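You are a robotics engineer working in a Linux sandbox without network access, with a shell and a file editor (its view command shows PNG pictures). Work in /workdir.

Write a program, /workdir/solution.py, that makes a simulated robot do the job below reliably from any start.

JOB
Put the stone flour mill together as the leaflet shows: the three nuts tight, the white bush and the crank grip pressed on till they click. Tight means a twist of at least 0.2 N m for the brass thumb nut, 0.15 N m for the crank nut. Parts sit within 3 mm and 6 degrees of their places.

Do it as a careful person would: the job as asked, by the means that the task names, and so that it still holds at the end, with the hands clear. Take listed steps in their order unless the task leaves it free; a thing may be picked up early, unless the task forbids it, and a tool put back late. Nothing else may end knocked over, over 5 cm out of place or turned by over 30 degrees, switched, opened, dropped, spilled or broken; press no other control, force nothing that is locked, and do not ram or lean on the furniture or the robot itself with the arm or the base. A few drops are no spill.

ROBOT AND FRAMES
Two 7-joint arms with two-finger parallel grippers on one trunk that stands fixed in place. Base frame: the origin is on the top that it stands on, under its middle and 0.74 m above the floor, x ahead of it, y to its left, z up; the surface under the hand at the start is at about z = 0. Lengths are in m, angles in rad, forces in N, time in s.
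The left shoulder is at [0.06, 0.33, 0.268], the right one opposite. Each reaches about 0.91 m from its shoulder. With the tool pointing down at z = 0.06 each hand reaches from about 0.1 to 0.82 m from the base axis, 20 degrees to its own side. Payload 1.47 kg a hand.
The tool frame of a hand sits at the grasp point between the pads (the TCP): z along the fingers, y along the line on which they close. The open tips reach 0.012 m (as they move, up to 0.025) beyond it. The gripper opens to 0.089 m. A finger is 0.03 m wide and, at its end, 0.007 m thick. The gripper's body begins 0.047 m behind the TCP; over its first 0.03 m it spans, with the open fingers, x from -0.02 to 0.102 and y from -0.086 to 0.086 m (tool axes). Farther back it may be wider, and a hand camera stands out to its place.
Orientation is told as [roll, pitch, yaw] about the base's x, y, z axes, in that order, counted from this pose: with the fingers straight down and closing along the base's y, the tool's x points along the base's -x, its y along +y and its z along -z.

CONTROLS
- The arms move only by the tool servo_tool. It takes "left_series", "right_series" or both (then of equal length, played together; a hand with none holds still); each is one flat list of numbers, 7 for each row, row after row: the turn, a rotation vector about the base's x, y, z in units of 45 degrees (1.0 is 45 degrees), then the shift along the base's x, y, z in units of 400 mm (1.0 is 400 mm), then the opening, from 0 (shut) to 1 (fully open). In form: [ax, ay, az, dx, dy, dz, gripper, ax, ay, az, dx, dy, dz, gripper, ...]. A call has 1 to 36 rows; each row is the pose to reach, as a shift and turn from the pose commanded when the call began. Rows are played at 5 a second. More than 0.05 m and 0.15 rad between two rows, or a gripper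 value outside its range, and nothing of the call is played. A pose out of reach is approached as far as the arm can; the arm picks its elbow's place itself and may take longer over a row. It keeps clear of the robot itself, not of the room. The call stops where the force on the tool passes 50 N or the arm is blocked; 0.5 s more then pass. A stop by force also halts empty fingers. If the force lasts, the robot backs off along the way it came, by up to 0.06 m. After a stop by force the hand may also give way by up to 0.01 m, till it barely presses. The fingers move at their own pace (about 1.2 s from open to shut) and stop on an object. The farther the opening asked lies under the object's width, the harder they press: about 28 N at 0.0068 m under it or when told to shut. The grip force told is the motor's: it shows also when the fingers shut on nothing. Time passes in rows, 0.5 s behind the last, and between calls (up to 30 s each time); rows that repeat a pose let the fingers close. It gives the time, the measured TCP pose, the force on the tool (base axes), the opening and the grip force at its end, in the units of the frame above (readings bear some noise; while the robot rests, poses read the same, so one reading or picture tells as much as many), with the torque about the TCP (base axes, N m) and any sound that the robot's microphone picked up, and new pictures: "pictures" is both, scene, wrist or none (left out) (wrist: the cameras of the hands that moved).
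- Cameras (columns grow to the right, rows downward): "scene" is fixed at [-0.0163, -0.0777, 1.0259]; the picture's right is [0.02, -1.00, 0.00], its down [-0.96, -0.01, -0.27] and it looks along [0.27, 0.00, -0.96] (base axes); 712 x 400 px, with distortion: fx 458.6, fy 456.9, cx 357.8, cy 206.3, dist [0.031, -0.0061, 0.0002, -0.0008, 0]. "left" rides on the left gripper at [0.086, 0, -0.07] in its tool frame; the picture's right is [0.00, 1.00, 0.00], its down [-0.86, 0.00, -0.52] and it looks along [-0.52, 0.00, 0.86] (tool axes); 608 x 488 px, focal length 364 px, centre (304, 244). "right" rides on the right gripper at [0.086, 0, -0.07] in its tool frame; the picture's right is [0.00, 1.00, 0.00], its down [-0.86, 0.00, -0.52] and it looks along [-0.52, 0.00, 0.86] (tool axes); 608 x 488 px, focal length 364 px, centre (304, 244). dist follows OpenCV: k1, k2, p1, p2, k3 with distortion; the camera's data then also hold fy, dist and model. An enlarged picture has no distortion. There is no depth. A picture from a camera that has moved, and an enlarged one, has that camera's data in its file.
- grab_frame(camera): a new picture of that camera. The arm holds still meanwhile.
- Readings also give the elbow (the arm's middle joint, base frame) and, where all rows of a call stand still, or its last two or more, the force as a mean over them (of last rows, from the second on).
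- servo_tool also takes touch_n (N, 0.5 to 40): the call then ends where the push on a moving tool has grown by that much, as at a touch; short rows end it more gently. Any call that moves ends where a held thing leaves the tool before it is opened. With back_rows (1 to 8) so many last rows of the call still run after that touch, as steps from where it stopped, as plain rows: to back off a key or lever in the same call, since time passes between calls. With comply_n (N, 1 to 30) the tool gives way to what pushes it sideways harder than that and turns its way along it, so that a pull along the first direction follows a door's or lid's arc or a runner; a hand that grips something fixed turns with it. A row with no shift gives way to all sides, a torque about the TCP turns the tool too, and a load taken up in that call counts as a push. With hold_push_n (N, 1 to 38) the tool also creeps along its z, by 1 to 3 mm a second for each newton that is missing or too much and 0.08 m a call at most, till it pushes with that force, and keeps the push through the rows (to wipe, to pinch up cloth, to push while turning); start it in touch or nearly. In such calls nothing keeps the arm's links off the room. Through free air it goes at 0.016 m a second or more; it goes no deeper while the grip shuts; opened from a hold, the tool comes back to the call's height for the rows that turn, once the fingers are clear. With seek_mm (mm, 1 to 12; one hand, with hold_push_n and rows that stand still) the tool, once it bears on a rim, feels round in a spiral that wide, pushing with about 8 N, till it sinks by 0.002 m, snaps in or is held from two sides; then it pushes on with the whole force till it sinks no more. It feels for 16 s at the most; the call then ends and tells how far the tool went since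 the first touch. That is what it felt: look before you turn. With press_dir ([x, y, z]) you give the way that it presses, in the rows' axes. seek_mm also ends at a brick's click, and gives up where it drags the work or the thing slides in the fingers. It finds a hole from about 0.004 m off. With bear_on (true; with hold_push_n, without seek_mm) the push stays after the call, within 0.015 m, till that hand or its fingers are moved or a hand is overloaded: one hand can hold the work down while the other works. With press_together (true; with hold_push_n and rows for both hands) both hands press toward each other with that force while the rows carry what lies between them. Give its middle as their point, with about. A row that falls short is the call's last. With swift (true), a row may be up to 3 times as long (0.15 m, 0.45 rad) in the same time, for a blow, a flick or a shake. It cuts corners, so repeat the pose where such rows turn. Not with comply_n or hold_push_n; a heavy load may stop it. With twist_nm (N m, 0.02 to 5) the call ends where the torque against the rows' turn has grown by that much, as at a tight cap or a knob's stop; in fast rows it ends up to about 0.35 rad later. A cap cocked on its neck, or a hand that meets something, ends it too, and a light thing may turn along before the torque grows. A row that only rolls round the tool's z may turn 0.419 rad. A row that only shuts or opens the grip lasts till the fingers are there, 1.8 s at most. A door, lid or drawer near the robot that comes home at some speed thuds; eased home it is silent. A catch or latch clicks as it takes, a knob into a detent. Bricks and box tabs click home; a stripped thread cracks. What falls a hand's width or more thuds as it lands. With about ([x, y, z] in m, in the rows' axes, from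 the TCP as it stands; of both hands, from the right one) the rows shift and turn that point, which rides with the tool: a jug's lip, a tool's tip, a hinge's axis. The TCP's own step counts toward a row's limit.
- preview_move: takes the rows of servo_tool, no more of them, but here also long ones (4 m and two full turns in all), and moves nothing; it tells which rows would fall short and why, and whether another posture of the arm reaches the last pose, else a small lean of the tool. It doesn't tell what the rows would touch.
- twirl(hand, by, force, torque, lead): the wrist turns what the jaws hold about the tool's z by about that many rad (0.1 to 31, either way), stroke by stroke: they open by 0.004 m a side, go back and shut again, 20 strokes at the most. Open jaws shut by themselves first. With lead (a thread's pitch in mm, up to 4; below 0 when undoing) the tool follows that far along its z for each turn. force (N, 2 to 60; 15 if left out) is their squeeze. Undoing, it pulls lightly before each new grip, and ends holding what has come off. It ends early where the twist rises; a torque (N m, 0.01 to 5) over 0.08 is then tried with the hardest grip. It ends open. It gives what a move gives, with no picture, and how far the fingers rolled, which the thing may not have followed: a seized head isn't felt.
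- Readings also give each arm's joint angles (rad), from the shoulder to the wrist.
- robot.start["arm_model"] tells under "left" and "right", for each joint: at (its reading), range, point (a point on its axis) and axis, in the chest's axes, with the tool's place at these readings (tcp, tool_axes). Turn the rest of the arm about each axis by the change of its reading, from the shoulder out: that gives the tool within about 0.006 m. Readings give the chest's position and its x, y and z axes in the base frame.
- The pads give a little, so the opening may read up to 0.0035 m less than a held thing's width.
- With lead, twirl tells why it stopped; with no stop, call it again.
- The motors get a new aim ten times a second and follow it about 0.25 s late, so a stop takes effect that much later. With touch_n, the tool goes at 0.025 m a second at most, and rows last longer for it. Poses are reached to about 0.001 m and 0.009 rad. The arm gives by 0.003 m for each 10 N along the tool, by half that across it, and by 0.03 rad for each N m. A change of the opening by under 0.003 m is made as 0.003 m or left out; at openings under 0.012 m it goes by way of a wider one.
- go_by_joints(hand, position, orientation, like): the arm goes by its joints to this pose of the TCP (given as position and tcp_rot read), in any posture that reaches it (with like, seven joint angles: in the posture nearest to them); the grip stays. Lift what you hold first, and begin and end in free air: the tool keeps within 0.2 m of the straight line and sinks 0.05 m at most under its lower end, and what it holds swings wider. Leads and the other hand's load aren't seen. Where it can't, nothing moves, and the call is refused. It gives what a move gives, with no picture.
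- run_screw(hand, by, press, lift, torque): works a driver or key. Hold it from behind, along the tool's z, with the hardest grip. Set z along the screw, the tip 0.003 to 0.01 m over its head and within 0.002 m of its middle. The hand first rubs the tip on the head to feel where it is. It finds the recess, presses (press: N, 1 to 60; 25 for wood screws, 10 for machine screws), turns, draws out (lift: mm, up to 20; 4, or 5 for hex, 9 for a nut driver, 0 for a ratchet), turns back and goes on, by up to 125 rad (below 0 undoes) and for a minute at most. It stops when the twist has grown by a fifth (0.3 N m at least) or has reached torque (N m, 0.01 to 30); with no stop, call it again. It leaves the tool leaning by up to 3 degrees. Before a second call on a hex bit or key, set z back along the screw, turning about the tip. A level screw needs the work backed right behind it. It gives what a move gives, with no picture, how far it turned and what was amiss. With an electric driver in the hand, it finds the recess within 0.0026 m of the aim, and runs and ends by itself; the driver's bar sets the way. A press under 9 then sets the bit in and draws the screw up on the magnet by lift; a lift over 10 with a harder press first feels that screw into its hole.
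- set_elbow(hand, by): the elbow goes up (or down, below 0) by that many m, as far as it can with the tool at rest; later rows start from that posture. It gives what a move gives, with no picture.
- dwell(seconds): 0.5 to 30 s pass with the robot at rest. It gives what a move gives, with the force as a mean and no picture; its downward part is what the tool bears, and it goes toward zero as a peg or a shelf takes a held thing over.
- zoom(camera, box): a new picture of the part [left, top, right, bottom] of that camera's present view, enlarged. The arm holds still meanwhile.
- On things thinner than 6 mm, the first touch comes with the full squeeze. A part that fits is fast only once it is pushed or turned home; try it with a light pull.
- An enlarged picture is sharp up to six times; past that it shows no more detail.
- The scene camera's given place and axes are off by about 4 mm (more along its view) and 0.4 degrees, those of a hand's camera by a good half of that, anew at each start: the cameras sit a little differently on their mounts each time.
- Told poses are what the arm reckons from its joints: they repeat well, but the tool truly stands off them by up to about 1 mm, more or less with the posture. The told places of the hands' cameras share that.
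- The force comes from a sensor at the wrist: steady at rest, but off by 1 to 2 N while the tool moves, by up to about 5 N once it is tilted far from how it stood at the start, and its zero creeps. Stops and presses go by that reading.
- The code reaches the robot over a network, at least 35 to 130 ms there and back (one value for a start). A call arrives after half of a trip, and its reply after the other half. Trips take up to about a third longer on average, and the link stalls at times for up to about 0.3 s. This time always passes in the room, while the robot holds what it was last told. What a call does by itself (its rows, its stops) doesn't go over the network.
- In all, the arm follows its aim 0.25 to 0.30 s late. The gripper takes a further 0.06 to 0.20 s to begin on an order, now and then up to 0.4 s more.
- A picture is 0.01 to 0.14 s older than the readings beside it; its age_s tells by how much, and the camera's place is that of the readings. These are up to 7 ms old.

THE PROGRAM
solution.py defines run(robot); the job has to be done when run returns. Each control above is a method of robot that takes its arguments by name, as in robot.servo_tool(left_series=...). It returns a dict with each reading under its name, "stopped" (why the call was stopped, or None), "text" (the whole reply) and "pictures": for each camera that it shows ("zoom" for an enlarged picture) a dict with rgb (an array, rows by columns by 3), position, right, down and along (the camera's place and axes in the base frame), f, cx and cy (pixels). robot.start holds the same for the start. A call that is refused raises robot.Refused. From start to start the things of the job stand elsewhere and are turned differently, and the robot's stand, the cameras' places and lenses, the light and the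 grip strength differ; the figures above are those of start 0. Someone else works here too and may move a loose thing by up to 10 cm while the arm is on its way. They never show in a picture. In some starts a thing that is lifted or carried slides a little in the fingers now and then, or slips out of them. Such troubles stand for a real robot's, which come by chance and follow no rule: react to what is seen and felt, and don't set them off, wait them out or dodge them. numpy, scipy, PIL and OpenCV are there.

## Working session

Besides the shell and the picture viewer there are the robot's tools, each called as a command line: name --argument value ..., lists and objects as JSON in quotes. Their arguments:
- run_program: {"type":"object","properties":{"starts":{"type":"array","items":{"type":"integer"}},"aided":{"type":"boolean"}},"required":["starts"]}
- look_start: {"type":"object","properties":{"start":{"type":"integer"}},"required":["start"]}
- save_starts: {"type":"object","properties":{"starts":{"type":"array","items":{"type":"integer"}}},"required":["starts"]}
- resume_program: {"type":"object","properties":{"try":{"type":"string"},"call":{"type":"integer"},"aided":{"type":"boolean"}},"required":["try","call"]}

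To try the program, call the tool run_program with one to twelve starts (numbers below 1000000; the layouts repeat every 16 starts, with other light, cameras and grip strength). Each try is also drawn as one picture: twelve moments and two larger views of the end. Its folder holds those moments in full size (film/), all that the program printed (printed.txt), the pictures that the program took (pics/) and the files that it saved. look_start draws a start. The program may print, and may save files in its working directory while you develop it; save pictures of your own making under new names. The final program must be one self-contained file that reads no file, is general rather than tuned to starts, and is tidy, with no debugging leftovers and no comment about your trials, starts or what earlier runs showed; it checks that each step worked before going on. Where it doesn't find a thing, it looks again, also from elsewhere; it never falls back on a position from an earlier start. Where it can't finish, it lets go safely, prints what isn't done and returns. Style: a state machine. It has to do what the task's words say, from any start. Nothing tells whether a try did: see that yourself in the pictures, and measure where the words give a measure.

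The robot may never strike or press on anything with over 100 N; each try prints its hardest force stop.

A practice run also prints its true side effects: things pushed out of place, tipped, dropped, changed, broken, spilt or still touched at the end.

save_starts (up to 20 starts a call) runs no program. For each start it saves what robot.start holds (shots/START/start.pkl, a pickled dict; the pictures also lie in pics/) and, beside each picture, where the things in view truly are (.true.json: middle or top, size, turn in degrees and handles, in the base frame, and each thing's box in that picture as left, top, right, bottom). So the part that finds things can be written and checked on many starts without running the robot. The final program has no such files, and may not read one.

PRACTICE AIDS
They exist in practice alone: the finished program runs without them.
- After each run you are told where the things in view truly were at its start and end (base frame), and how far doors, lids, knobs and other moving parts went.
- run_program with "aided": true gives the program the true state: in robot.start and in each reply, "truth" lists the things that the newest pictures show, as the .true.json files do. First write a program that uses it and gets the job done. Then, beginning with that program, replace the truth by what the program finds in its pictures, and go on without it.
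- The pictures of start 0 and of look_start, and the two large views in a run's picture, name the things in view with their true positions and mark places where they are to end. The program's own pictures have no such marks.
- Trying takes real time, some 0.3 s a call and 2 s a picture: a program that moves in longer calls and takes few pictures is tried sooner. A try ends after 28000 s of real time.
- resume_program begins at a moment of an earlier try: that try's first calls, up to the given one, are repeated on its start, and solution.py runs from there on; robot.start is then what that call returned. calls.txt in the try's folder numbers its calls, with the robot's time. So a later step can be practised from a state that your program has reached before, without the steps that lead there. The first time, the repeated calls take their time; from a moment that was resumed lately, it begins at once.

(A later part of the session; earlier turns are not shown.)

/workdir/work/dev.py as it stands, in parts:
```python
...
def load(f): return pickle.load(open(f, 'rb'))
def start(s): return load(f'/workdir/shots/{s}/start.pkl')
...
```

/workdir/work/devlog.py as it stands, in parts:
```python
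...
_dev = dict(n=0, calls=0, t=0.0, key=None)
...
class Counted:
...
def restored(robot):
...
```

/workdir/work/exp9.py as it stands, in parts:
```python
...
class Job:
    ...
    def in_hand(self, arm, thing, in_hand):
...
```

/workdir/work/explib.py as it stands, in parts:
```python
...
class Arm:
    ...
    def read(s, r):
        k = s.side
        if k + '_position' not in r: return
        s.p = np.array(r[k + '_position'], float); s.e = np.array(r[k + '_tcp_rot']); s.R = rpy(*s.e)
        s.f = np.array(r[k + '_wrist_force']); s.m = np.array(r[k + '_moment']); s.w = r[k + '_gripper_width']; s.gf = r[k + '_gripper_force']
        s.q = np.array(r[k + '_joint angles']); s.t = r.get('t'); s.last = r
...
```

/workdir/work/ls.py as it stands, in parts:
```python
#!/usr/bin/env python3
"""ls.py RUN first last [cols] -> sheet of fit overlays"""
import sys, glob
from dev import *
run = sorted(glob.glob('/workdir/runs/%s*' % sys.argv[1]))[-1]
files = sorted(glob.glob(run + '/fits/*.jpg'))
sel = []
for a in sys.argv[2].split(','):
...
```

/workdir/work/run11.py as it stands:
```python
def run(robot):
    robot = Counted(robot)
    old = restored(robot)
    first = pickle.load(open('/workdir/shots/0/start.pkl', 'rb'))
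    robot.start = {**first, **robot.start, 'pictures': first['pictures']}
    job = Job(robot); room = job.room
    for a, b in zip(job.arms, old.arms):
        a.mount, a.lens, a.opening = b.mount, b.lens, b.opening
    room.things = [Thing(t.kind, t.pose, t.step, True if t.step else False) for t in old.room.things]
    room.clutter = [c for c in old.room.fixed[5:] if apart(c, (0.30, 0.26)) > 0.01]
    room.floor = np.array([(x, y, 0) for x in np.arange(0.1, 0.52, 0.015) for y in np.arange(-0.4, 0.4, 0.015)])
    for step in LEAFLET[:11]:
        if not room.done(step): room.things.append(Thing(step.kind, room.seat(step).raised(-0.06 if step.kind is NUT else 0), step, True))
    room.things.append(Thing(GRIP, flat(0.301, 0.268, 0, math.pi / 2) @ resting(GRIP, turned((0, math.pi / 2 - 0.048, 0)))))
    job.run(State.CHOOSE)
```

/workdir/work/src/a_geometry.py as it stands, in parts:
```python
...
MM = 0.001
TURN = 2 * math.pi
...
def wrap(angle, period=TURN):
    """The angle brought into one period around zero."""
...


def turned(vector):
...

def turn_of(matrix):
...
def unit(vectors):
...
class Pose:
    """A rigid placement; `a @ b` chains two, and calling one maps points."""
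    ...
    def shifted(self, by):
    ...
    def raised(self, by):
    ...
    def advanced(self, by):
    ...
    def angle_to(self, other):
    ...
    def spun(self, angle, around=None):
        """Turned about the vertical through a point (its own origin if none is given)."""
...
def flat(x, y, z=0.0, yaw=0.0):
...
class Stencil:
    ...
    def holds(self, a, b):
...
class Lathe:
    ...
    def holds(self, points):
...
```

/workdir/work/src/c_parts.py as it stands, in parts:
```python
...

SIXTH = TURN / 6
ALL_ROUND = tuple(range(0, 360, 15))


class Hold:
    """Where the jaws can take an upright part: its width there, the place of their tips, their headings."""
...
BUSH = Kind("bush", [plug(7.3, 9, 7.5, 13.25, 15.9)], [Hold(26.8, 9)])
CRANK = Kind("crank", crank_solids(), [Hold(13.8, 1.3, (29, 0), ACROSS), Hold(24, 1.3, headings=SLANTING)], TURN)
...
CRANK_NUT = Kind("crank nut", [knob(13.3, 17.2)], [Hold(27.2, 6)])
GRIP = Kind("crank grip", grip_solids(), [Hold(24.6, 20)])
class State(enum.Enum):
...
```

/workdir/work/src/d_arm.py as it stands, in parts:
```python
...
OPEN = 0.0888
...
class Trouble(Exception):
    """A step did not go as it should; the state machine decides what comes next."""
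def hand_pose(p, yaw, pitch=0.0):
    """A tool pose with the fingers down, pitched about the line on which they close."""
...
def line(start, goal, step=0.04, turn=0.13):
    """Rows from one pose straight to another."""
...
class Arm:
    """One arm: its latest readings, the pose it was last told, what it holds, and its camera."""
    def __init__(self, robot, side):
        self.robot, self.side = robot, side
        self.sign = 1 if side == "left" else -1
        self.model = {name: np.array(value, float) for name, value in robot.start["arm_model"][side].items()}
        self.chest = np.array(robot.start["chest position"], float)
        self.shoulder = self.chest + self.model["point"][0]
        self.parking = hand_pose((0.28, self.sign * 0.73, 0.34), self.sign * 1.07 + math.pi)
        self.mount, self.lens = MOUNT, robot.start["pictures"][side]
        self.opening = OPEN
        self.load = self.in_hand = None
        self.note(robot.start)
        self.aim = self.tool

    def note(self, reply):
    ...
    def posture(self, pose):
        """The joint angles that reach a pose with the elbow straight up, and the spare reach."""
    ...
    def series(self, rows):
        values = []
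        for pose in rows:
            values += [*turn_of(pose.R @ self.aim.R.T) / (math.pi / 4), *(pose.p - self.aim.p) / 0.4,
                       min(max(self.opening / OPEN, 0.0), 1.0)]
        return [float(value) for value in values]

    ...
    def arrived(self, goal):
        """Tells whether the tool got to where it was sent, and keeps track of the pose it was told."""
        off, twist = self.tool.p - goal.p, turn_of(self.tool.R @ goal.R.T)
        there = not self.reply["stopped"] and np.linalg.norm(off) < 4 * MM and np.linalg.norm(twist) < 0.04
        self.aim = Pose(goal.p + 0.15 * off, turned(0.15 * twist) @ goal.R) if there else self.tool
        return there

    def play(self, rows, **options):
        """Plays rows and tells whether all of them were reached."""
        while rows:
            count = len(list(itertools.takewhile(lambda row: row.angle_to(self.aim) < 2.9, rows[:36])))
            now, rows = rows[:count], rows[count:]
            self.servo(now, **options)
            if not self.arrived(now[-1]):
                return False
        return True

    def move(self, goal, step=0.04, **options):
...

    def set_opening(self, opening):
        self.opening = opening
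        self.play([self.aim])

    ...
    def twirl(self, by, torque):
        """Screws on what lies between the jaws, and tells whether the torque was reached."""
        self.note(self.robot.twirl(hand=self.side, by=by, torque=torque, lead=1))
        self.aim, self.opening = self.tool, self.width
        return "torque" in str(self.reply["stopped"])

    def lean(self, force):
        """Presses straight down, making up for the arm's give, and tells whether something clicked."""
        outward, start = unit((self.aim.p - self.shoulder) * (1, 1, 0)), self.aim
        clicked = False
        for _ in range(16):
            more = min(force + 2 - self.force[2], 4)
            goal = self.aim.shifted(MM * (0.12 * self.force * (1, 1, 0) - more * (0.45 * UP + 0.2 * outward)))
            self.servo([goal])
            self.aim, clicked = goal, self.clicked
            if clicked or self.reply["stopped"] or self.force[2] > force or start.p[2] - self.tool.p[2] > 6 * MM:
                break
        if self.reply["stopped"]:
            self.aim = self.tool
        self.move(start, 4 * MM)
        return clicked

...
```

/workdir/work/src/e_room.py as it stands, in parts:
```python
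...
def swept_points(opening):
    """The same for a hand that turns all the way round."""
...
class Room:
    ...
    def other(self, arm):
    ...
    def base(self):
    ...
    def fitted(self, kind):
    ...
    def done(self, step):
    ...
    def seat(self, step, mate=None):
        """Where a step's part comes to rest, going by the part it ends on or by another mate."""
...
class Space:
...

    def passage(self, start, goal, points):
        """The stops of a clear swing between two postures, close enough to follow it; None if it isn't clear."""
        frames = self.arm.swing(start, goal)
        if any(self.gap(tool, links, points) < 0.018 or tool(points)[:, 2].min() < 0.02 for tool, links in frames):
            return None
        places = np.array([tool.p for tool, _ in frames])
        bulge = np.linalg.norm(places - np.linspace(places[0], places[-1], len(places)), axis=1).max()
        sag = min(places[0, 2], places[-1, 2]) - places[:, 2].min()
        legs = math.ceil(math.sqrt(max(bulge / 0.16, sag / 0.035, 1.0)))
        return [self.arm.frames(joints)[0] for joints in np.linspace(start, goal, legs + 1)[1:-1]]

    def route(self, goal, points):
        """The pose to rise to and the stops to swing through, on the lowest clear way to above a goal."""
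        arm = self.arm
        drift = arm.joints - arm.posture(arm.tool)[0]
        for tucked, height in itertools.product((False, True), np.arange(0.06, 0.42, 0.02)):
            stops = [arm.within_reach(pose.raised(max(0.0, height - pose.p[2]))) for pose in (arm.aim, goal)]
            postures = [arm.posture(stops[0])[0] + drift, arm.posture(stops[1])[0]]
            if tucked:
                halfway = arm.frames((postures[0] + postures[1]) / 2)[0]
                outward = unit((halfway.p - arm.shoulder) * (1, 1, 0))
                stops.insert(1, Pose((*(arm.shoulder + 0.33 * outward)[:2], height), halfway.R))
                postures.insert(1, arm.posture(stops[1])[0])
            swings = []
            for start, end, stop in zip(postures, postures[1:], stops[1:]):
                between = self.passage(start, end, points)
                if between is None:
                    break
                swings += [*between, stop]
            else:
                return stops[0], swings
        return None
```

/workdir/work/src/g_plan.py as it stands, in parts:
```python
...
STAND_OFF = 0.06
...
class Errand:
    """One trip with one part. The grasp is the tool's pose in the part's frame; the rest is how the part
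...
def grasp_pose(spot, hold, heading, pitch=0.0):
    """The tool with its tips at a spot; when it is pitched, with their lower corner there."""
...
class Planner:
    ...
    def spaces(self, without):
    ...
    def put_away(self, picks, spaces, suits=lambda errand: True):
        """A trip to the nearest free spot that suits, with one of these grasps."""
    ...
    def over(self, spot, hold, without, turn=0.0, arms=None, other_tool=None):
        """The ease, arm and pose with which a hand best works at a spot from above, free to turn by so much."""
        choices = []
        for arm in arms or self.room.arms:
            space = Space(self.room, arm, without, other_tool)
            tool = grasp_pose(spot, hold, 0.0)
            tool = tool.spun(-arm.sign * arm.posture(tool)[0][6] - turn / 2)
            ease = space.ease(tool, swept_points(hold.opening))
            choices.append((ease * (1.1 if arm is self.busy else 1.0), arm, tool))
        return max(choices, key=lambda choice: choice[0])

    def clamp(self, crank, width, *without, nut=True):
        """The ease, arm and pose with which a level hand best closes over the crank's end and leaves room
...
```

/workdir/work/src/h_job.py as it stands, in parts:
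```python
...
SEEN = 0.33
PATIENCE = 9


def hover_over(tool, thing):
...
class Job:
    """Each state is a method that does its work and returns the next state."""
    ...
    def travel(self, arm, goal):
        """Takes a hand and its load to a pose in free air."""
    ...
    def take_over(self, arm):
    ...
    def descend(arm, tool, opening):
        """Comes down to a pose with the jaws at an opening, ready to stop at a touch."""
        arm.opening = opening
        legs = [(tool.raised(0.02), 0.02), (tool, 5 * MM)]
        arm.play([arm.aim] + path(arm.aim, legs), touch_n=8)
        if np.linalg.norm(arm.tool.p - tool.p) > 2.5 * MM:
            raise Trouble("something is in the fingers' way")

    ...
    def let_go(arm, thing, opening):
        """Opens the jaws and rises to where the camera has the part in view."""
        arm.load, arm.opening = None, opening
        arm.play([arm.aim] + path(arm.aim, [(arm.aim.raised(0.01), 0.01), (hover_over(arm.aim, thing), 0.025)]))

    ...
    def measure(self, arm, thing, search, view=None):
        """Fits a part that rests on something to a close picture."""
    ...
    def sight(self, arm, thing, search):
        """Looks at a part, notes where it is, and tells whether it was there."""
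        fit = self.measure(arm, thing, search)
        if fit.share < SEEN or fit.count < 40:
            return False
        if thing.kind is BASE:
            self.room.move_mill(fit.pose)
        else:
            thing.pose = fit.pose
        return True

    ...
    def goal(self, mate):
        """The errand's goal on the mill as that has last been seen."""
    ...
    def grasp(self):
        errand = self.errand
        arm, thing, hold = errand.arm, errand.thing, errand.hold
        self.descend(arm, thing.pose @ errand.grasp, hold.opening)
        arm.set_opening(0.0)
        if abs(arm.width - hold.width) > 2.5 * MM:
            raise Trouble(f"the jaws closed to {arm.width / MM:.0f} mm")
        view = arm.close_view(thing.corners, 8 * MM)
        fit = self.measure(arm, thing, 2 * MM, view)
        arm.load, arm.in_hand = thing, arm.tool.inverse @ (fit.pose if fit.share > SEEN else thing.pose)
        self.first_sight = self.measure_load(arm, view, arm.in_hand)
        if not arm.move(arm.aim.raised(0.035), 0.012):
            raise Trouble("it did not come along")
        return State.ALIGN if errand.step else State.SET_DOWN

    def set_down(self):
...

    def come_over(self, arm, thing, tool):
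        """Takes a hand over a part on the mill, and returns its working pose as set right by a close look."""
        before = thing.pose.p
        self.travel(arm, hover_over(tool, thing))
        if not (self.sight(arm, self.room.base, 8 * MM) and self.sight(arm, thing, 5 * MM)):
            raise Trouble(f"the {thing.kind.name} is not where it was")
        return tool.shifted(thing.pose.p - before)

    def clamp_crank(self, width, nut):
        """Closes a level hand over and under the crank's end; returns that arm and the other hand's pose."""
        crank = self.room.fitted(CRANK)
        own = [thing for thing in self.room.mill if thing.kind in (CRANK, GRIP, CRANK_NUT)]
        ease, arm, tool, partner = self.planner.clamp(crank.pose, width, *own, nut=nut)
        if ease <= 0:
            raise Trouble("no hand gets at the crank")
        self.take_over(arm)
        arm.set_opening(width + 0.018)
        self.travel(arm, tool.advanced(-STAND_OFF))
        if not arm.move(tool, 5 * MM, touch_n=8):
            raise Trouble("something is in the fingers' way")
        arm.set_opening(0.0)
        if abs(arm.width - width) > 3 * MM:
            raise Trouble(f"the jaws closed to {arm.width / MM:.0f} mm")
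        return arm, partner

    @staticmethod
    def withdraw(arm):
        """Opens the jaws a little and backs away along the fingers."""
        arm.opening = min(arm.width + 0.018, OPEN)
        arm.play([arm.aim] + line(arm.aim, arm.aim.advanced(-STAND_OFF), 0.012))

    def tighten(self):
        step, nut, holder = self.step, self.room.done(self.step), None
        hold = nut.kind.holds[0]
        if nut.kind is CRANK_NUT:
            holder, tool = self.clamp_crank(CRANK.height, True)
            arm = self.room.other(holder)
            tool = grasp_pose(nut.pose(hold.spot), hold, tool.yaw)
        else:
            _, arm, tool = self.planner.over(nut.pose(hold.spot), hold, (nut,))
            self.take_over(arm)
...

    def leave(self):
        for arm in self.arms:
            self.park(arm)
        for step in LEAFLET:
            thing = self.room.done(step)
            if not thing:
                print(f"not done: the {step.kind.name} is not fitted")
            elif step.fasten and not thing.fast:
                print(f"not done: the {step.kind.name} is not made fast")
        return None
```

```bash
cd /workdir/work; cat bundle.py | head -60; cat ortho.py; python3 -c "
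import pickle,glob
s=pickle.load(open('/workdir/shots/0/start.pkl','rb'))
print(s['arm_model']['left']['range'])
import json
for f in sorted(glob.glob('/workdir/shots/0/pics/*')): print(f)
j=json.load(open(sorted(glob.glob('/workdir/shots/0/pics/*scene*true.json'))[0]))
print(json.dumps(j)[:1500])
"
```

```text
from dev import *
from scipy.spatial import cKDTree
def rundir(s): return f'/workdir/runs/010_start{s}' if s < 8 else f'/workdir/runs/011_start{s}'
def mount_of(s, side): return camera_mount([p for p in load(rundir(s) + '/survey.pkl') if p['side'] == side])
def group(s, name):
    pics = [p for p in load(rundir(s) + '/multi.pkl') if p['name'] == name]
    side = pics[0]['side']
    first = [p for p in load(rundir(s) + '/survey.pkl') if p['side'] == side][0]
    t = pics[0]['truth']
    return dict(s=s, pics=pics, corr=mount_of(s, side), first=first, pose=flat(*t['centre'][:2], t['foot_top_z'][0], math.radians(t['yaw'])), truth=t)
def views_of(g): return [View(p, Pose(*p['tool']) @ g['corr'], [(fingers(p['w']), Pose(*p['tool']))]) for p in g['pics']]
def bundle(make, q0, groups, reach=(1.2, .8, .6, .4, .3, .3), cam=(2, 4), prior=1.0, z=1.0, yaw=False, tilt=3, step=0.0006, extra=lambda g: ()):
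    q0 = np.array(q0, float); q = q0.copy(); nq = len(q)
    for g in groups:
        g.setdefault('E', [Edges(p['rgb'], 1.2) for p in g['pics']]); g['acc'] = np.zeros(12)
    for rc in reach:
        S = make(*q); Sk = [make(*(q + 0.1 * np.eye(nq)[k])) for k in range(nq)]
        N = nq + 12 * len(groups); A = np.zeros((N, N)); b = np.zeros(N); ss = sw = 0
        lam = np.zeros(N); acc = np.zeros(N); lam[:nq] = 1 / prior ** 2; acc[:nq] = q - q0
        for gi, g in enumerate(groups):
            pose = g['pose']; o = nq + 12 * gi
            lam[o:o + 12] = 1 / np.array([10, 10, z, tilt, tilt, 50 if yaw else 1e-3] + [cam[0]] * 3 + [cam[1]] * 3) ** 2; acc[o:o + 12] = g['acc']
            for v, e in zip(views_of(g), g['E']):
                P, uv, n = contour(S, pose, v, step, extra(g)); gr = v.grain(pose.p)
                if len(P) < 10: continue
                off, c = nearest_edges(e, uv, n, max(rc * MM / gr, 1.5))
                J = np.zeros((len(P), N))
                dirs = [*np.eye(3), *(np.cross(a, P - pose.p) for a in np.eye(3)), *(-v.pose.R.T), *(-np.cross(a, P - v.pose.p) for a in v.pose.R.T)]
                J[:, o:o + 12] = np.einsum('nk,nkj->nj', n, flow(v, P, dirs)) * MM
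                eye = pose.inverse(v.pose.p)
                for k in range(nq):
                    D = pose(np.vstack([p[0] for s in Sk[k] for p in s.edges(eye, 0.00015)])); j = cKDTree(D).query(P)[1]
                    J[:, k] = np.einsum('nk,nk->n', n, v.project(D[j]) - uv) / 0.1
                J *= gr / MM; m = off * gr / MM; w = c / (1 + (2.5 * m / rc) ** 2) / 0.4 ** 2
                A += J.T @ (J * w[:, None]); b += J.T @ (w * m); ss += (w * m * m).sum(); sw += w.sum()
        st = np.linalg.solve(A + np.diag(lam), b - lam * acc); q = q + st[:nq]
        for gi, g in enumerate(groups):
            d = st[nq + 12 * gi:][:12]; g['acc'] += d
            g['pose'] = Pose(g['pose'].p + d[:3] * MM, turned(d[3:6] * MM) @ g['pose'].R)
            g['corr'] = g['corr'] @ Pose(d[6:9] * MM, turned(d[9:] * MM))
    return q, math.sqrt(ss / sw)
def seed(make, q0, g, yaw=False):
    g['pose'] = fit_model(make(*q0), g['pose'], views_of(g), Freedom((.003, .003, 0), (.003, .003, 0, 0, 0, .05 if yaw else 0))).pose
import numpy as np, cv2
def proj(pic,P):
    d=np.asarray(P,float)-pic['position']; z=d@pic['along']
    x=d@pic['right']/z; y=d@pic['down']/z
    if 'dist' in pic and pic['dist'] is not None:
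        k1,k2,p1,p2,k3=pic['dist']; r2=x*x+y*y; g=1+k1*r2+k2*r2*r2+k3*r2**3
        x,y=x*g+2*p1*x*y+p2*(r2+2*x*x), y*g+p1*(r2+2*y*y)+2*p2*x*y
    return np.stack([pic['cx']+pic['f']*x,pic['cy']+pic.get('fy',pic['f'])*y],-1)
def ortho(pic,o,a,b,ra,rb,s,grid=10,gain=1.0):
    """plane o + u*a + v*b, ranges in mm, s px per mm; v up"""
    u=np.arange(ra[0],ra[1],1/s); v=np.arange(rb[1],rb[0],-1/s)
    U,V=np.meshgrid(u,v)
    P=np.array(o)+U[...,None]*np.array(a)/1000+V[...,None]*np.array(b)/1000
    q=(proj(pic,P)-0.5).astype(np.float32)
    im=cv2.remap(pic['rgb'][:,:,::-1].copy(),q[...,0],q[...,1],cv2.INTER_CUBIC)
    im=np.clip(im*gain,0,255).astype(np.uint8)
    ov=im.copy()
    for g in range(int(np.ceil(ra[0]/grid))*grid,int(ra[1]),grid):
        x=int(round((g-ra[0])*s)); cv2.line(ov,(x,0),(x,im.shape[0]),(255,255,0),1)
    for g in range(int(np.ceil(rb[0]/grid))*grid,int(rb[1]),grid):
        y=int(round((rb[1]-g)*s)); cv2.line(ov,(0,y),(im.shape[1],y),(255,255,0),1)
    im=cv2.addWeighted(im,0.7,ov,0.3,0)
    for g in range(int(np.ceil(ra[0]/grid))*grid,int(ra[1]),grid):
        cv2.putText(im,str(g),(int((g-ra[0])*s)+1,10),0,0.33,(0,0,255),1)
    for g in range(int(np.ceil(rb[0]/grid))*grid,int(rb[1]),grid):
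        cv2.putText(im,str(g),(0,int((rb[1]-g)*s)-1),0,0.33,(0,0,255),1)
    return im
[[-3.05433, 3.05433], [-2.02458, 2.05949], [-3.05433, 3.05433], [-0.05236, 3.15905], [-3.05433, 3.05433], [-1.65806, 3.10669], [-3.05433, 3.05433]]
/workdir/shots/0/pics/000_left.json
/workdir/shots/0/pics/000_left.png
/workdir/shots/0/pics/000_left.true.json
/workdir/shots/0/pics/000_right.json
/workdir/shots/0/pics/000_right.png
/workdir/shots/0/pics/000_right.true.json
/workdir/shots/0/pics/000_scene.json
/workdir/shots/0/pics/000_scene.png
/workdir/shots/0/pics/000_scene.true.json
{"time_s": 0.0, "things": [{"name": "mill base", "centre": [0.313, 0.021, 0.06], "size": [0.144, 0.09, 0.119], "yaw": 7.0, "tilt": 0, "foot_top_z": [0.0, 0.119], "box": [296, 145, 340, 218]}, {"name": "flour drawer", "centre": [0.187, -0.286, 0.017], "size": [0.068, 0.106, 0.033], "yaw": -141.0, "tilt": 0, "foot_top_z": [0.0, 0.033], "box": [431, 217, 480, 262]}, {"name": "cork pad", "centre": [0.133, 0.039, 0.004], "size": [0.047, 0.047, 0.008], "yaw": 16.0, "tilt": 0, "foot_top_z": [0.0, 0.008], "box": [296, 252, 318, 274]}, {"name": "bed stone", "centre": [0.173, 0.271, 0.008], "size": [0.047, 0.047, 0.016], "yaw": -176.0, "tilt": 0, "foot_top_z": [0.0, 0.016], "box": [192, 232, 216, 254]}, {"name": "stone spring", "centre": [0.182, 0.167, 0.008], "size": [0.013, 0.013, 0.016], "yaw": 134.0, "tilt": 0, "foot_top_z": [0.0, 0.017], "box": [247, 236, 255, 244]}, {"name": "runner stone", "centre": [0.103, 0.164, 0.01], "size": [0.047, 0.047, 0.02], "yaw": -118.0, "tilt": 0, "foot_top_z": [0.0, 0.02], "box": [237, 264, 261, 287]}, {"name": "stone casing", "centre": [0.588, 0.067, 0.026], "size": [0.059, 0.059, 0.053], "yaw": -161.0, "tilt": 0, "foot_top_z": [0.0, 0.053], "box": [290, 60, 317, 94]}, {"name":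 "mill pillar", "centre": [0.32, -0.136, 0.027], "size": [0.017, 0.017, 0.053], "yaw": 153.0, "tilt": 0, "foot_top_z": [0.0, 0.053], "box": [382, 175, 391, 189]}, {"name": "mill pillar", "centre": [0.317, -0.077, 0.027], "size": [0.017, 0.017, 0.053], "yaw": 51.0, "tilt": 0, 
```

```bash
cd /workdir/work; cp -r src old/src3; python3 - <<'EOF'
import re
def sub(fn, old, new):
    s = open(fn).read()
    assert s.count(old) == 1, (fn, old, s.count(old))
    open(fn, 'w').write(s.replace(old, new))
D, E, G, H = 'src/d_arm.py', 'src/e_room.py', 'src/g_plan.py', 'src/h_job.py'
sub(D, '''        values = []
        for pose in rows:
            values += [*turn_of(pose.R @ self.aim.R.T) / (math.pi / 4), *(pose.p - self.aim.p) / 0.4,
                       min(max(self.opening / OPEN, 0.0), 1.0)]
''', '''        values, turn = [], np.zeros(3)
        for pose in rows:
            short = turn_of(pose.R @ self.aim.R.T)
            turn = short if np.linalg.norm(short - turn) < math.pi else short - TURN * unit(short)
            values += [*turn / (math.pi / 4), *(pose.p - self.aim.p) / 0.4, min(max(self.opening / OPEN, 0.0), 1.0)]
''')
sub(D, '''        off, twist = self.tool.p - goal.p, turn_of(self.tool.R @ goal.R.T)
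        there = not self.reply["stopped"] and np.linalg.norm(off) < 4 * MM and np.linalg.norm(twist) < 0.04
        self.aim = Pose(goal.p + 0.15 * off, turned(0.15 * twist) @ goal.R) if there else self.tool
        return there
''', '''        off, twist, load = self.tool.p - goal.p, turn_of(self.tool.R @ goal.R.T), np.linalg.norm(self.force)
        there = np.linalg.norm(off) < (4 + 0.4 * load) * MM and np.linalg.norm(twist) < 0.04
        there, trust = there and not self.reply["stopped"], 0.15 * (load < 4)
        self.aim = Pose(goal.p + trust * off, turned(trust * twist) @ goal.R) if there else self.tool
        return there
''')
sub(D, '''        while rows:
            count = len(list(itertools.takewhile(lambda row: row.angle_to(self.aim) < 2.9, rows[:36])))
            now, rows = rows[:count], rows[count:]
''', '''        while rows:
            now, rows = rows[:36], rows[36:]
''')
sub(D, '''    def set_opening(self, opening):
''', '''    def roll(self, angle, **options):
        """Turns the tool clockwise about its own axis, once the jaws are at their opening."""
        steps = np.linspace(0, angle, 1 + math.ceil(abs(angle) / 0.4))
        return self.play([self.aim @ flat(0, 0, yaw=step) for step in steps], **options)

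    def wind_to(self, angle):
        """Rolls till the last joint stands at this angle, counted clockwise."""
        return self.roll(angle + self.sign * self.joints[6])

    def set_opening(self, opening):
''')
sub(D, '''        self.note(self.robot.twirl(hand=self.side, by=by, torque=torque, lead=1))
''', '''        self.note(self.robot.twirl(hand=self.side, by=by, torque=torque, lead=THREAD / MM))
''')
sub(D, '''        self.load = self.in_hand = None
''', '''        self.load = self.in_hand = self.retreat = None
''')
sub(D, '''    def lean(self, force):
''', '''    def back_off(self):
        """Opens the jaws a little and goes back to the free pose that the tool came from."""
        goal, self.retreat, self.opening = self.retreat, None, min(self.width + 0.016, OPEN)
        self.play([self.aim] + line(self.aim, Pose(goal.p, self.aim.R), 0.012))

    def lean(self, force):
''')
sub('src/c_parts.py', '''SIXTH = TURN / 6
''', '''SIXTH = TURN / 6
THREAD = 1 * MM
''')
sub(E, '''    def passage(self, start, goal, points):''', '''    def passage(self, start, goal, points, margin):''')
sub(E, '''points) < 0.018 or''', '''points) < margin or''')
sub(E, '''        for tucked, height in itertools.product((False, True), np.arange(0.06, 0.42, 0.02)):''',
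       '''        for margin, tucked, height in itertools.product((0.018, 0.005), (False, True), np.arange(0.06, 0.42, 0.02)):''')
sub(E, '''self.passage(start, end, points)''', '''self.passage(start, end, points, margin)''')
sub(G, '''            ease = space.ease(tool, swept_points(hold.opening))
            choices.append((ease * (1.1 if arm is self.busy else 1.0), arm, tool))
        return max(choices, key=lambda choice: choice[0])
''', '''            choices.append((space.ease(tool, swept_points(hold.opening)), arm, tool))
        return max(choices, key=lambda choice: choice[0] * (1.1 if choice[1] is self.busy else 1.0))
''')
sub(H, '''        arm.opening = opening
        legs = [(tool.raised(0.02), 0.02), (tool, 5 * MM)]
''', '''        arm.opening, arm.retreat = opening, arm.aim
        legs = [(tool.raised(0.02), 0.02), (tool, 5 * MM)]
''')
sub(H, '''        arm.load, arm.opening = None, opening
''', '''        arm.load, arm.retreat, arm.opening = None, None, opening
''')
sub(H, "fit.count < 40", "fit.count < 25")
sub(H, '''            raise Trouble("it did not come along")
''', '''            raise Trouble("it did not come along")
        arm.retreat = None
''')
s = open(H).read()
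a, b = s.index('    def come_over('), s.index('    def leave(')
s = s[:a] + '''    def come_over(self, arm, thing, tool):
        """Takes a hand over a round part on the mill, and returns its working pose as set right by close looks."""
        before = thing.pose.p
        self.travel(arm, hover_over(tool, thing))
        if not self.sight(arm, self.room.base, 8 * MM):
            raise Trouble("the mill is not where it was")
        self.sight_twice(arm, thing)
        return tool.shifted(thing.pose.p - before)

    def sight_twice(self, arm, thing):
        """Finds the place and the height of a part under the hand by looking at it from opposite sides."""
        across, targets = [], []
        for wind in sorted((-TURN / 4, TURN / 4), key=lambda wind: abs(wind + arm.sign * arm.joints[6])):
            arm.wind_to(wind)
            fit = self.measure(arm, thing, 6 * MM)
            if fit.share < SEEN:
                raise Trouble(f"the {thing.kind.name} is not where it was")
            middle = fit.pose(thing.kind.middle)
            ray = unit(middle - arm.tool(arm.mount.p))
            across.append(np.eye(3) - np.outer(ray, ray))
            targets.append(across[-1] @ middle)
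        thing.pose = thing.pose.shifted(np.linalg.solve(sum(across), sum(targets)) - thing.middle)

    def clamp_crank(self, width, nut):
        """Closes a level hand over and under the crank's end; returns that arm and the other hand's pose."""
        crank = self.room.fitted(CRANK)
        own = [thing for thing in self.room.mill if thing.kind in (CRANK, GRIP, CRANK_NUT)]
        ease, arm, tool, partner = self.planner.clamp(crank.pose, width, *own, nut=nut)
        if ease <= 0:
            raise Trouble("no hand gets at the crank")
        self.take_over(arm)
        arm.set_opening(width + 0.018)
        self.travel(arm, tool.advanced(-STAND_OFF))
        arm.retreat = arm.aim
        if not arm.move(tool, 5 * MM, touch_n=8):
            raise Trouble("something is in the fingers' way")
        arm.set_opening(0.0)
        if abs(arm.width - width) > 3 * MM:
            raise Trouble(f"the jaws closed to {arm.width / MM:.0f} mm")
        return arm, partner

    def run_down(self, arm, nut):
        """Spins a nut down in long strokes to about a turn over its seat."""
        fall = THREAD * STROKE / TURN
        for _ in range(int((min(nut.pose.p[2] - nut.step.at[2], nut.step.proud) - THREAD) / fall)):
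            arm.wind_to(-STROKE / 2)
            arm.opening = 0.0
            arm.play([arm.aim, arm.aim.raised(-fall)])
            free = arm.roll(STROKE, twist_nm=0.12)
            nut.pose, arm.opening = nut.pose.raised(-fall), nut.kind.holds[0].width + 8 * MM
            if not free:
                break

    def tighten(self):
        step, nut, holder = self.step, self.room.done(self.step), None
        hold = nut.kind.holds[0]
        if nut.kind is CRANK_NUT:
            holder, tool = self.clamp_crank(CRANK.height, True)
            arm = self.room.other(holder)
            tool = grasp_pose(nut.pose(hold.spot), hold, tool.yaw)
        else:
            _, arm, tool = self.planner.over(nut.pose(hold.spot), hold, (nut,))
            self.take_over(arm)
        tool = self.come_over(arm, nut, tool)
        self.descend(arm, Pose(tool.p, arm.aim.R), hold.opening)
        self.run_down(arm, nut)
        tight = False
        for _ in range(8):
            arm.wind_to(0.0)
            tight = arm.twirl(5, step.twist + 0.1)
            if arm.reply["stopped"]:
                break
        nut.pose = nut.pose.raised(step.at[2] - nut.pose.p[2])
        self.let_go(arm, nut, hold.opening)
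        if holder:
            holder.back_off()
        self.sight_twice(arm, nut)
        if not tight or nut.pose.p[2] > step.at[2] + step.proud / 2:
            raise Trouble("it did not come down tight")
        nut.fast = True
        print(f"{nut.kind.name}: tight")
        return State.CHOOSE

    def press(self):
        bush, astride = self.room.done(self.step), Hold(18, 0)
        _, arm, tool = self.planner.over(bush.pose((0, 0, BUSH.height)), astride, self.room.mill)
        self.take_over(arm)
        tool = Pose(self.come_over(arm, bush, tool).p, arm.aim.R)
        self.descend(arm, tool.raised(5 * MM), astride.width)
        arm.move(tool.raised(-4 * MM), MM, touch_n=2)
        bush.fast = arm.lean(30)
        arm.back_off()
        if not bush.fast:
            raise Trouble("it did not click")
        bush.pose = bush.pose.raised(self.step.at[2] - bush.pose.p[2])
        print("bush: clicked home")
        return State.CHOOSE

    def squeeze(self):
        grip = self.room.done(self.step)
        width = grip.top - self.room.fitted(CRANK).pose.p[2]
        arm, _ = self.clamp_crank(width, False)
        grip.fast = arm.clicked
        arm.back_off()
        if not grip.fast:
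            raise Trouble("it did not click")
        print("crank grip: clicked home")
        return State.CHOOSE

    def finish(self):
        room = self.room
        nut, crank, hold = room.fitted(CRANK_NUT), room.fitted(CRANK), CRANK_NUT.holds[0]
        _, arm, tool = self.planner.over(nut.pose(hold.spot), hold, [nut, crank, room.fitted(GRIP)])
        self.take_over(arm)
        tool = self.come_over(arm, nut, tool)
        self.sight(arm, crank, 6 * MM)
        turn = wrap(crank.pose.yaw - room.base.pose.yaw)
        if abs(turn) < math.radians(1.5):
            self.finished = True
            return State.LEAVE
        arm.wind_to(-turn / 2)
        self.descend(arm, Pose(tool.p, arm.aim.R), hold.opening)
        arm.set_opening(0.0)
        start, past = arm.tool.yaw, math.copysign(0.1, turn) if abs(turn) > 0.2 else 0.0
        angles = [*np.linspace(0, turn + past, 3 + int(abs(turn) / 0.1)), turn]
        arm.play([arm.aim.spun(-angle) for angle in angles], twist_nm=0.1)
        for thing in (crank, room.fitted(GRIP)):
            thing.pose = thing.pose.spun(wrap(arm.tool.yaw - start), nut.pose.p)
        self.let_go(arm, nut, hold.opening)
        self.setbacks[None] += 3
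        return State.CHOOSE

    def recover(self):
        reply = self.robot.dwell(seconds=0.5)
        for arm in self.arms:
            arm.note(reply)
            arm.arrived(arm.aim)
        for arm in sorted(self.arms, key=lambda arm: arm.tool.R[2, 2]):
            if arm.load and arm.width > self.errand.hold.width - 3 * MM:
                pick = Errand(arm.load, arm, self.errand.hold, arm.in_hand.inverse, self.errand.rest, 1.0, 0.0)
                self.errand = self.planner.put_away([pick], self.planner.spaces((arm.load,)))
                if not self.errand:
                    raise Trouble("there is no free spot")
                return State.SET_DOWN
            self.sought, arm.load = self.sought or arm.load, None
            if arm.retreat:
                arm.back_off()
        return State.SEARCH if self.sought else State.CHOOSE

''' + s[b:]
s = s.replace('''PATIENCE = 9
''', '''PATIENCE = 9
STROKE = 4.8
''')
open(H, 'w').write(s)
EOF
cat >> devlog.py <<'EOF'
EOF
python3 - <<'EOF'
s=open('/workdir/work/devlog.py').read()
s=s.replace('''def run(robot):
    robot = Counted(robot)
    job = restored(robot)''','''_roll, _twice = Arm.roll, Job.sight_twice
def _traced_roll(self, angle, **o):
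    t0 = time.time(); r = _roll(self, angle, **o)
    if o: print('    roll %.1f' % angle, r, 'z %.1f w %.1f q7 %.2f' % (self.tool.p[2] / MM, self.width / MM, self.joints[6]), 'F', self.force, 'M', np.array(self.reply[self.side + '_moment']), 't %.0f real %.0f' % (_dev['t'], time.time() - t0), flush=True)
    return r
def _traced_twice(self, arm, thing):
    p = thing.pose.p; _twice(self, arm, thing); print('    twice', (thing.pose.p - p) / MM, 'z %.1f' % (thing.pose.p[2] / MM))
Arm.roll, Job.sight_twice = _traced_roll, _traced_twice
def run(robot):
    robot = Counted(robot)
    job = restored(robot)''')
open('/workdir/work/devlog.py','w').write(s)
s=open('/workdir/work/run11.py').read()
s=s.replace("    job.run(State.CHOOSE)","    globals()['PATIENCE'] = 1\n    job.run(State.CHOOSE)")
open('/workdir/work/run11.py','w').write(s)
EOF
python3 build.py devlog.py run11.py; python3 -c "
from dev import *
class R: start=start(0)
a=Arm(R,'left'); b=Arm(R,'right')
for x in (a,b):
    t=hand_pose((0.35,0,0.2),0.5)
    print(x.side, x.posture(t)[0][6], x.posture(t@flat(0,0,yaw=0.3))[0][6], (t@flat(0,0,yaw=0.3)).yaw)
a.aim=t
print(np.array(a.series([t@flat(0,0,yaw=s) for s in np.linspace(0,4.8,13)])).reshape(-1,7)[:,:3].T)
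"
```

```text
1957 lines
left -1.792109516928405 -2.0921095169284047 0.19999999999999998
right -2.792109516928405 -2.492109516928405 0.19999999999999998
[[ 0.     0.     0.     0.    -0.    -0.    -0.    -0.     0.     0.     0.     0.     0.   ]
 [ 0.     0.     0.     0.    -0.    -0.    -0.    -0.     0.     0.     0.     0.     0.   ]
 [ 0.    -0.509 -1.019 -1.528 -2.037 -2.546 -3.056 -3.565 -4.074 -4.584 -5.093 -5.602 -6.112]]
```

resume_program --try "020_start0" --call 339

```text
start 0: the program ran to its end; ended at 720 s after 104 calls; force stops 0; side effects: none; picture: runs/024_start0/film.png
truly, at the start (base frame, m): mill base middle [0.313, 0.021, 0.06], turned 7.0 degrees; flour drawer middle [0.187, -0.286, 0.017], turned -141.0 degrees; cork pad middle [0.133, 0.039, 0.004], turned 16.0 degrees; bed stone middle [0.173, 0.271, 0.008], turned -176.0 degrees; stone spring middle [0.182, 0.167, 0.008], turned 134.0 degrees; runner stone middle [0.103, 0.164, 0.01], turned -118.0 degrees; stone casing middle [0.588, 0.067, 0.026], turned -161.0 degrees; mill pillar middle [0.32, -0.136, 0.027], turned 153.0 degrees; mill pillar middle [0.317, -0.077, 0.027], turned 51.0 degrees; mill bridge middle [0.481, 0.043, 0.004], turned 79.0 degrees; grain hopper middle [0.375, -0.322, 0.028], turned -171.0 degrees; hopper lid middle [0.319, -0.222, 0.007], turned 124.0 degrees; drive shaft middle [0.377, 0.125, 0.062], turned -120.0 degrees; mill crank middle [0.413, -0.182, 0.013], turned -87.0 degrees; crank washer middle [0.453, 0.235, 0.003], turned -80.0 degrees; brass thumb nut middle [0.075, -0.087, 0.009], turned 62.0 degrees
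truly, at the end (base frame, m): mill base middle [0.313, 0.021, 0.06], turned 7.0 degrees; flour drawer middle [0.187, -0.286, 0.017], turned -141.0 degrees; stone casing middle [0.313, 0.021, 0.073], turned -173.0 degrees; mill pillar middle [0.259, 0.015, 0.074], turned 172.0 degrees; mill bridge middle [0.313, 0.021, 0.104], turned 7.0 degrees; grain hopper middle [0.313, 0.021, 0.13], turned -113.0 degrees; hopper lid middle [0.313, 0.021, 0.159], turned 158.0 degrees; drive shaft middle [0.313, 0.021, 0.141], turned -114.0 degrees; mill crank middle [0.348, 0.029, 0.189], turned 13.0 degrees; crank washer middle [0.313, 0.021, 0.186], turned -108.0 degrees; brass thumb nut middle [0.075, -0.087, 0.009], turned 62.0 degrees; brass thumb nut middle [0.206, -0.181, 0.009], turned -85.0 degrees; shaft bush middle [0.314, 0.021, 0.167], turned -105.0 degrees; crank nut middle [0.314, 0.021, 0.197], turned 44.0 degrees; crank grip middle [0.459, 0.036, 0.019], turned 31.0 degrees; warmer pane middle [0.3, -0.72, 0.054], turned -90.0 degrees
7 -1.89 F [-0.4 -0.1  0.4]
    !! call 391 twirl {'fingers rolled': 4.992, 'strokes': 3}
    twirl z 219.2 q7 -1.87 F [-0.4 -0.1  0.4]
    !! call 393 twirl {'fingers rolled': 4.294, 'strokes': 4}
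    twirl z 218.4 q7 -1.35 F [-0.4 -0.4  0.5]
    fit 107 crank nut    d [ 1.91 -0.15  0.  ] turn [ 0. -0. -0.] share 0.76 n 379
    fit 108 crank nut    d [2.37 0.47 0.  ] turn [-0. -0. -0.] share 0.63 n 378
    twice [ 2.15  0.16 -0.58] z 188.4
crank nut: could not turn a nut tight: it did not come down tight
RECOVER  [call 399 t 640]
[call 400 t 641] 
CHOOSE  [call 400 t 641]
TIGHTEN  [call 400 t 641]
    clamp right w 26.0 F [-2.5 -0.2  0.2] grip 28.2 joints [ 0.2   0.41  0.07  2.22  1.46  1.6  -1.06]
    fit 110 base         d [ 0.13  0.02 -0.  ] turn [0. 0. 0.] share 0.87 n 397
    fit 111 crank nut    d [-0.9   0.02  0.  ] turn [0. 0. 0.] share 0.61 n 379
    fit 112 crank nut    d [-0.45  0.43 -0.  ] turn [ 0. -0.  0.] share 0.66 n 378
    twice [-0.68  0.23 -0.47] z 187.9
    !! call 417 twirl {'fingers rolled': 0.017, 'strokes': 2}
    twirl z 218.5 q7 -0.16 F [-0.6 -0.1  0.5]
    fit 113 crank nut    d [-1.55 -1.01  0.  ] turn [ 0. -0.  0.] share 0.75 n 379
    fit 114 crank nut    d [-0.31  0.22  0.  ] turn [-0.  0.  0.] share 0.74 n 379
    twice [-0.95 -0.39 -1.34] z 187.7
crank nut: tight
[call 423 t 687] 
CHOOSE  [call 423 t 687]
  errand crank grip left from [301.   268.    11.84] to [490.  65.   0.] ease 0.50 w 24.6 lean 0.60 q7 0.5 -2.5
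LOCATE  [call 423 t 687]
    fit 115 crank grip   d [ 0.14 -0.    0.  ] turn [ 0.  -0.  -0.1] share 0.62 n 370
GRASP  [call 427 t 693]
    fit 116 crank grip   d [-0.23 -0.79  0.  ] turn [ 0.  -0.  -3.6] share 0.59 n 245
    fit 117 crank grip   d [ 0.98 -0.12 -1.06] turn [-0.1  0.5  0. ] share 0.63 n 239
    width 24.8 F [-0.4 -0.6 -0.2] grip 27.3 off [ 0.07 -1.82  1.69]
SET_DOWN  [call 431 t 699]
REFUSED go_by_joints [0.5  0.08 0.08] it found no way there; nothing moved
crank grip: could not put it on a free spot of the table: the left hand did not get there
RECOVER  [call 432 t 700]
SET_DOWN  [call 433 t 701]
REFUSED go_by_joints [0.47 0.05 0.06] it found no way there; nothing moved
crank grip: could not put it on a free spot of the table: the left hand did not get there
RECOVER  [call 433 t 701]
SET_DOWN  [call 434 t 702]
    fit 118 crank grip   d [-0.86  1.01  0.  ] turn [ 0. -0.  0.] share 0.64 n 260
[call 438 t 714] 
CHOOSE  [call 438 t 714]
LEAVE  [call 438 t 714]
not done: the crank grip is not fitted
```

```bash
cd /workdir/runs/024_start0; head -70 printed.txt | cut -c1-230; cd /workdir/work; python3 ls.py 024 102-118 5 360
```

```text
here [469.7    9.18]
restored /workdir/runs/020_start0/states/469.60_9.176.pkl
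CHOOSE  [call 339 t 0]
  errand crank nut left from [665.8  46.    8.6] to SEAT ease 1.09 w 27.2 lean 0.00 q7 2.0 1.8
LOCATE  [call 339 t 0]
    fit 095 crank nut    d [-4.81  3.47  0.  ] turn [-0. -0. -0.] share 0.60 n 379
[call 342 t 473] 
CHOOSE  [call 342 t 473]
  errand crank nut left from [660.99  49.47   8.6 ] to SEAT ease 1.14 w 27.2 lean 0.00 q7 2.0 1.3
LOCATE  [call 342 t 473]
    fit 096 crank nut    d [0.42 0.38 0.  ] turn [-0. -0.  0.] share 0.61 n 378
GRASP  [call 344 t 474]
    fit 097 crank nut    d [ 0.48 -0.17  0.  ] turn [-0.  0. -0.] share 0.64 n 378
    fit 098 crank nut    d [-0.08 -0.06 -0.03] turn [ 0.2 -1.5  0. ] share 0.72 n 378
    width 28.1 F [-0.2  0.   0.1] grip 28.2 off [-0.33  0.35  0.3 ]
ALIGN  [call 348 t 480]
    fit 099 crank nut    d [ 0.26 -0.05 -0.23] turn [ 0.   0.3 -0. ] share 0.81 n 378
    fit 100 base         d [-0.44 -0.21 -0.  ] turn [-0.  0.  0.] share 0.92 n 294
    fit 101 shaft        d [ 1.72 -0.41  0.  ] turn [0. 0. 4.] share 0.85 n 39
INSERT  [call 354 t 485]
    !! short left [ 0.29 -0.52  4.2 ] [0.32 0.02 0.22] angle 0.00 [ 0.83 -0.22  0.05  2.28  0.01  1.09  1.26]
    at [  2.8   -0.84 194.6 ] seat [  0.   0. 189.] F [-1.5  1.4  7.4]
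CHECK  [call 355 t 489]
    fit 102 crank nut    d [-0.96  0.36  0.  ] turn [-0. -0.  0.] share 0.70 n 379
crank nut: in place
[call 357 t 492] 
CHOOSE  [call 357 t 492]
TIGHTEN  [call 357 t 492]
    clamp right w 26.0 F [-1.4  0.3  0.4] grip 28.0 joints [ 0.21  0.41  0.06  2.22  1.46  1.6  -1.06]
    fit 104 base         d [ 0.33 -0.21 -0.  ] turn [-0.   0.  -0.1] share 0.82 n 398
    fit 105 crank nut    d [-1.97  0.02  0.  ] turn [ 0. -0. -0.] share 0.64 n 379
    fit 106 crank nut    d [-1.97  0.41  0.  ] turn [-0.  0. -0.] share 0.67 n 378
    twice [-1.97  0.22 -0.19] z 194.2
    roll 4.8 True z 224.3 w 28.1 q7 -2.31 F [-0.3 -0.1  0.4] M [ 0.03 -0.05  0.01] t 525 real 23
    roll 4.8 True z 223.9 w 28.1 q7 -2.40 F [-0.5 -0.1  1. ] M [ 0.03 -0.05  0.02] t 534 real 22
    roll 4.8 True z 222.6 w 28.1 q7 -2.41 F [-0.3 -0.2  0.1] M [ 0.05 -0.05  0.02] t 542 real 25
    roll 4.8 True z 222.2 w 27.6 q7 -2.40 F [-0.1  0.1  0.3] M [ 0.03 -0.04  0.01] t 550 real 22
    roll 4.8 True z 221.1 w 27.2 q7 -2.40 F [ 0.  -0.6  0.3] M [ 0.06 -0.05  0.  ] t 559 real 42
    !! call 389 twirl {'fingers rolled': 4.992, 'strokes': 3}
    twirl z 220.1 q7 -1.89 F [-0.4 -0.1  0.4]
    !! call 391 twirl {'fingers rolled': 4.992, 'strokes': 3}
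    twirl z 219.2 q7 -1.87 F [-0.4 -0.1  0.4]
    !! call 393 twirl {'fingers rolled': 4.294, 'strokes': 4}
    twirl z 218.4 q7 -1.35 F [-0.4 -0.4  0.5]
    fit 107 crank nut    d [ 1.91 -0.15  0.  ] turn [ 0. -0. -0.] share 0.76 n 379
    fit 108 crank nut    d [2.37 0.47 0.  ] turn [-0. -0. -0.] share 0.63 n 378
    twice [ 2.15  0.16 -0.58] z 188.4
crank nut: could not turn a nut tight: it did not come down tight
RECOVER  [call 399 t 640]
[call 400 t 641] 
CHOOSE  [call 400 t 641]
TIGHTEN  [call 400 t 641]
    clamp right w 26.0 F [-2.5 -0.2  0.2] grip 28.2 joints [ 0.2   0.41  0.07  2.22  1.46  1.6  -1.06]
    fit 110 base         d [ 0.13  0.02 -0.  ] turn [0. 0. 0.] share 0.87 n 397
    fit 111 crank nut    d [-0.9   0.02  0.  ] turn [0. 0. 0.] share 0.61 n 379
    fit 112 crank nut    d [-0.45  0.43 -0.  ] turn [ 0. -0.  0.] share 0.66 n 378
    twice [-0.68  0.23 -0.47] z 187.9
    !! call 417 twirl {'fingers rolled': 0.017, 'strokes': 2}
    twirl z 218.5 q7 -0.16 F [-0.6 -0.1  0.5]
    fit 113 crank nut    d [-1.55 -1.01  0.  ] turn [ 0. -0.  0.] share 0.75 n 379
    fit 114 crank nut    d [-0.31  0.22  0.  ] turn [-0.  0.  0.] share 0.74 n 379
    twice [-0.95 -0.39 -1.34] z 187.7
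crank nut: tight
[call 423 t 687] 
CHOOSE  [call 423 t 687]
  errand crank grip left from [301.   268.    11.84] to [490.  65.   0.] ease 0.50 w 24.6 lean 0.60 q7 0.5 -2.5
LOCATE  [call 423 t 687]
    fit 115 crank grip   d [ 0.14 -0.    0.  ] turn [ 0.  -0.  -0.1] share 0.62 n 370
GRASP  [call 427 t 693]
    fit 116 crank grip   d [-0.23 -0.79  0.  ] turn [ 0.  -0.  -3.6] share 0.59 n 245
17 of 24
```

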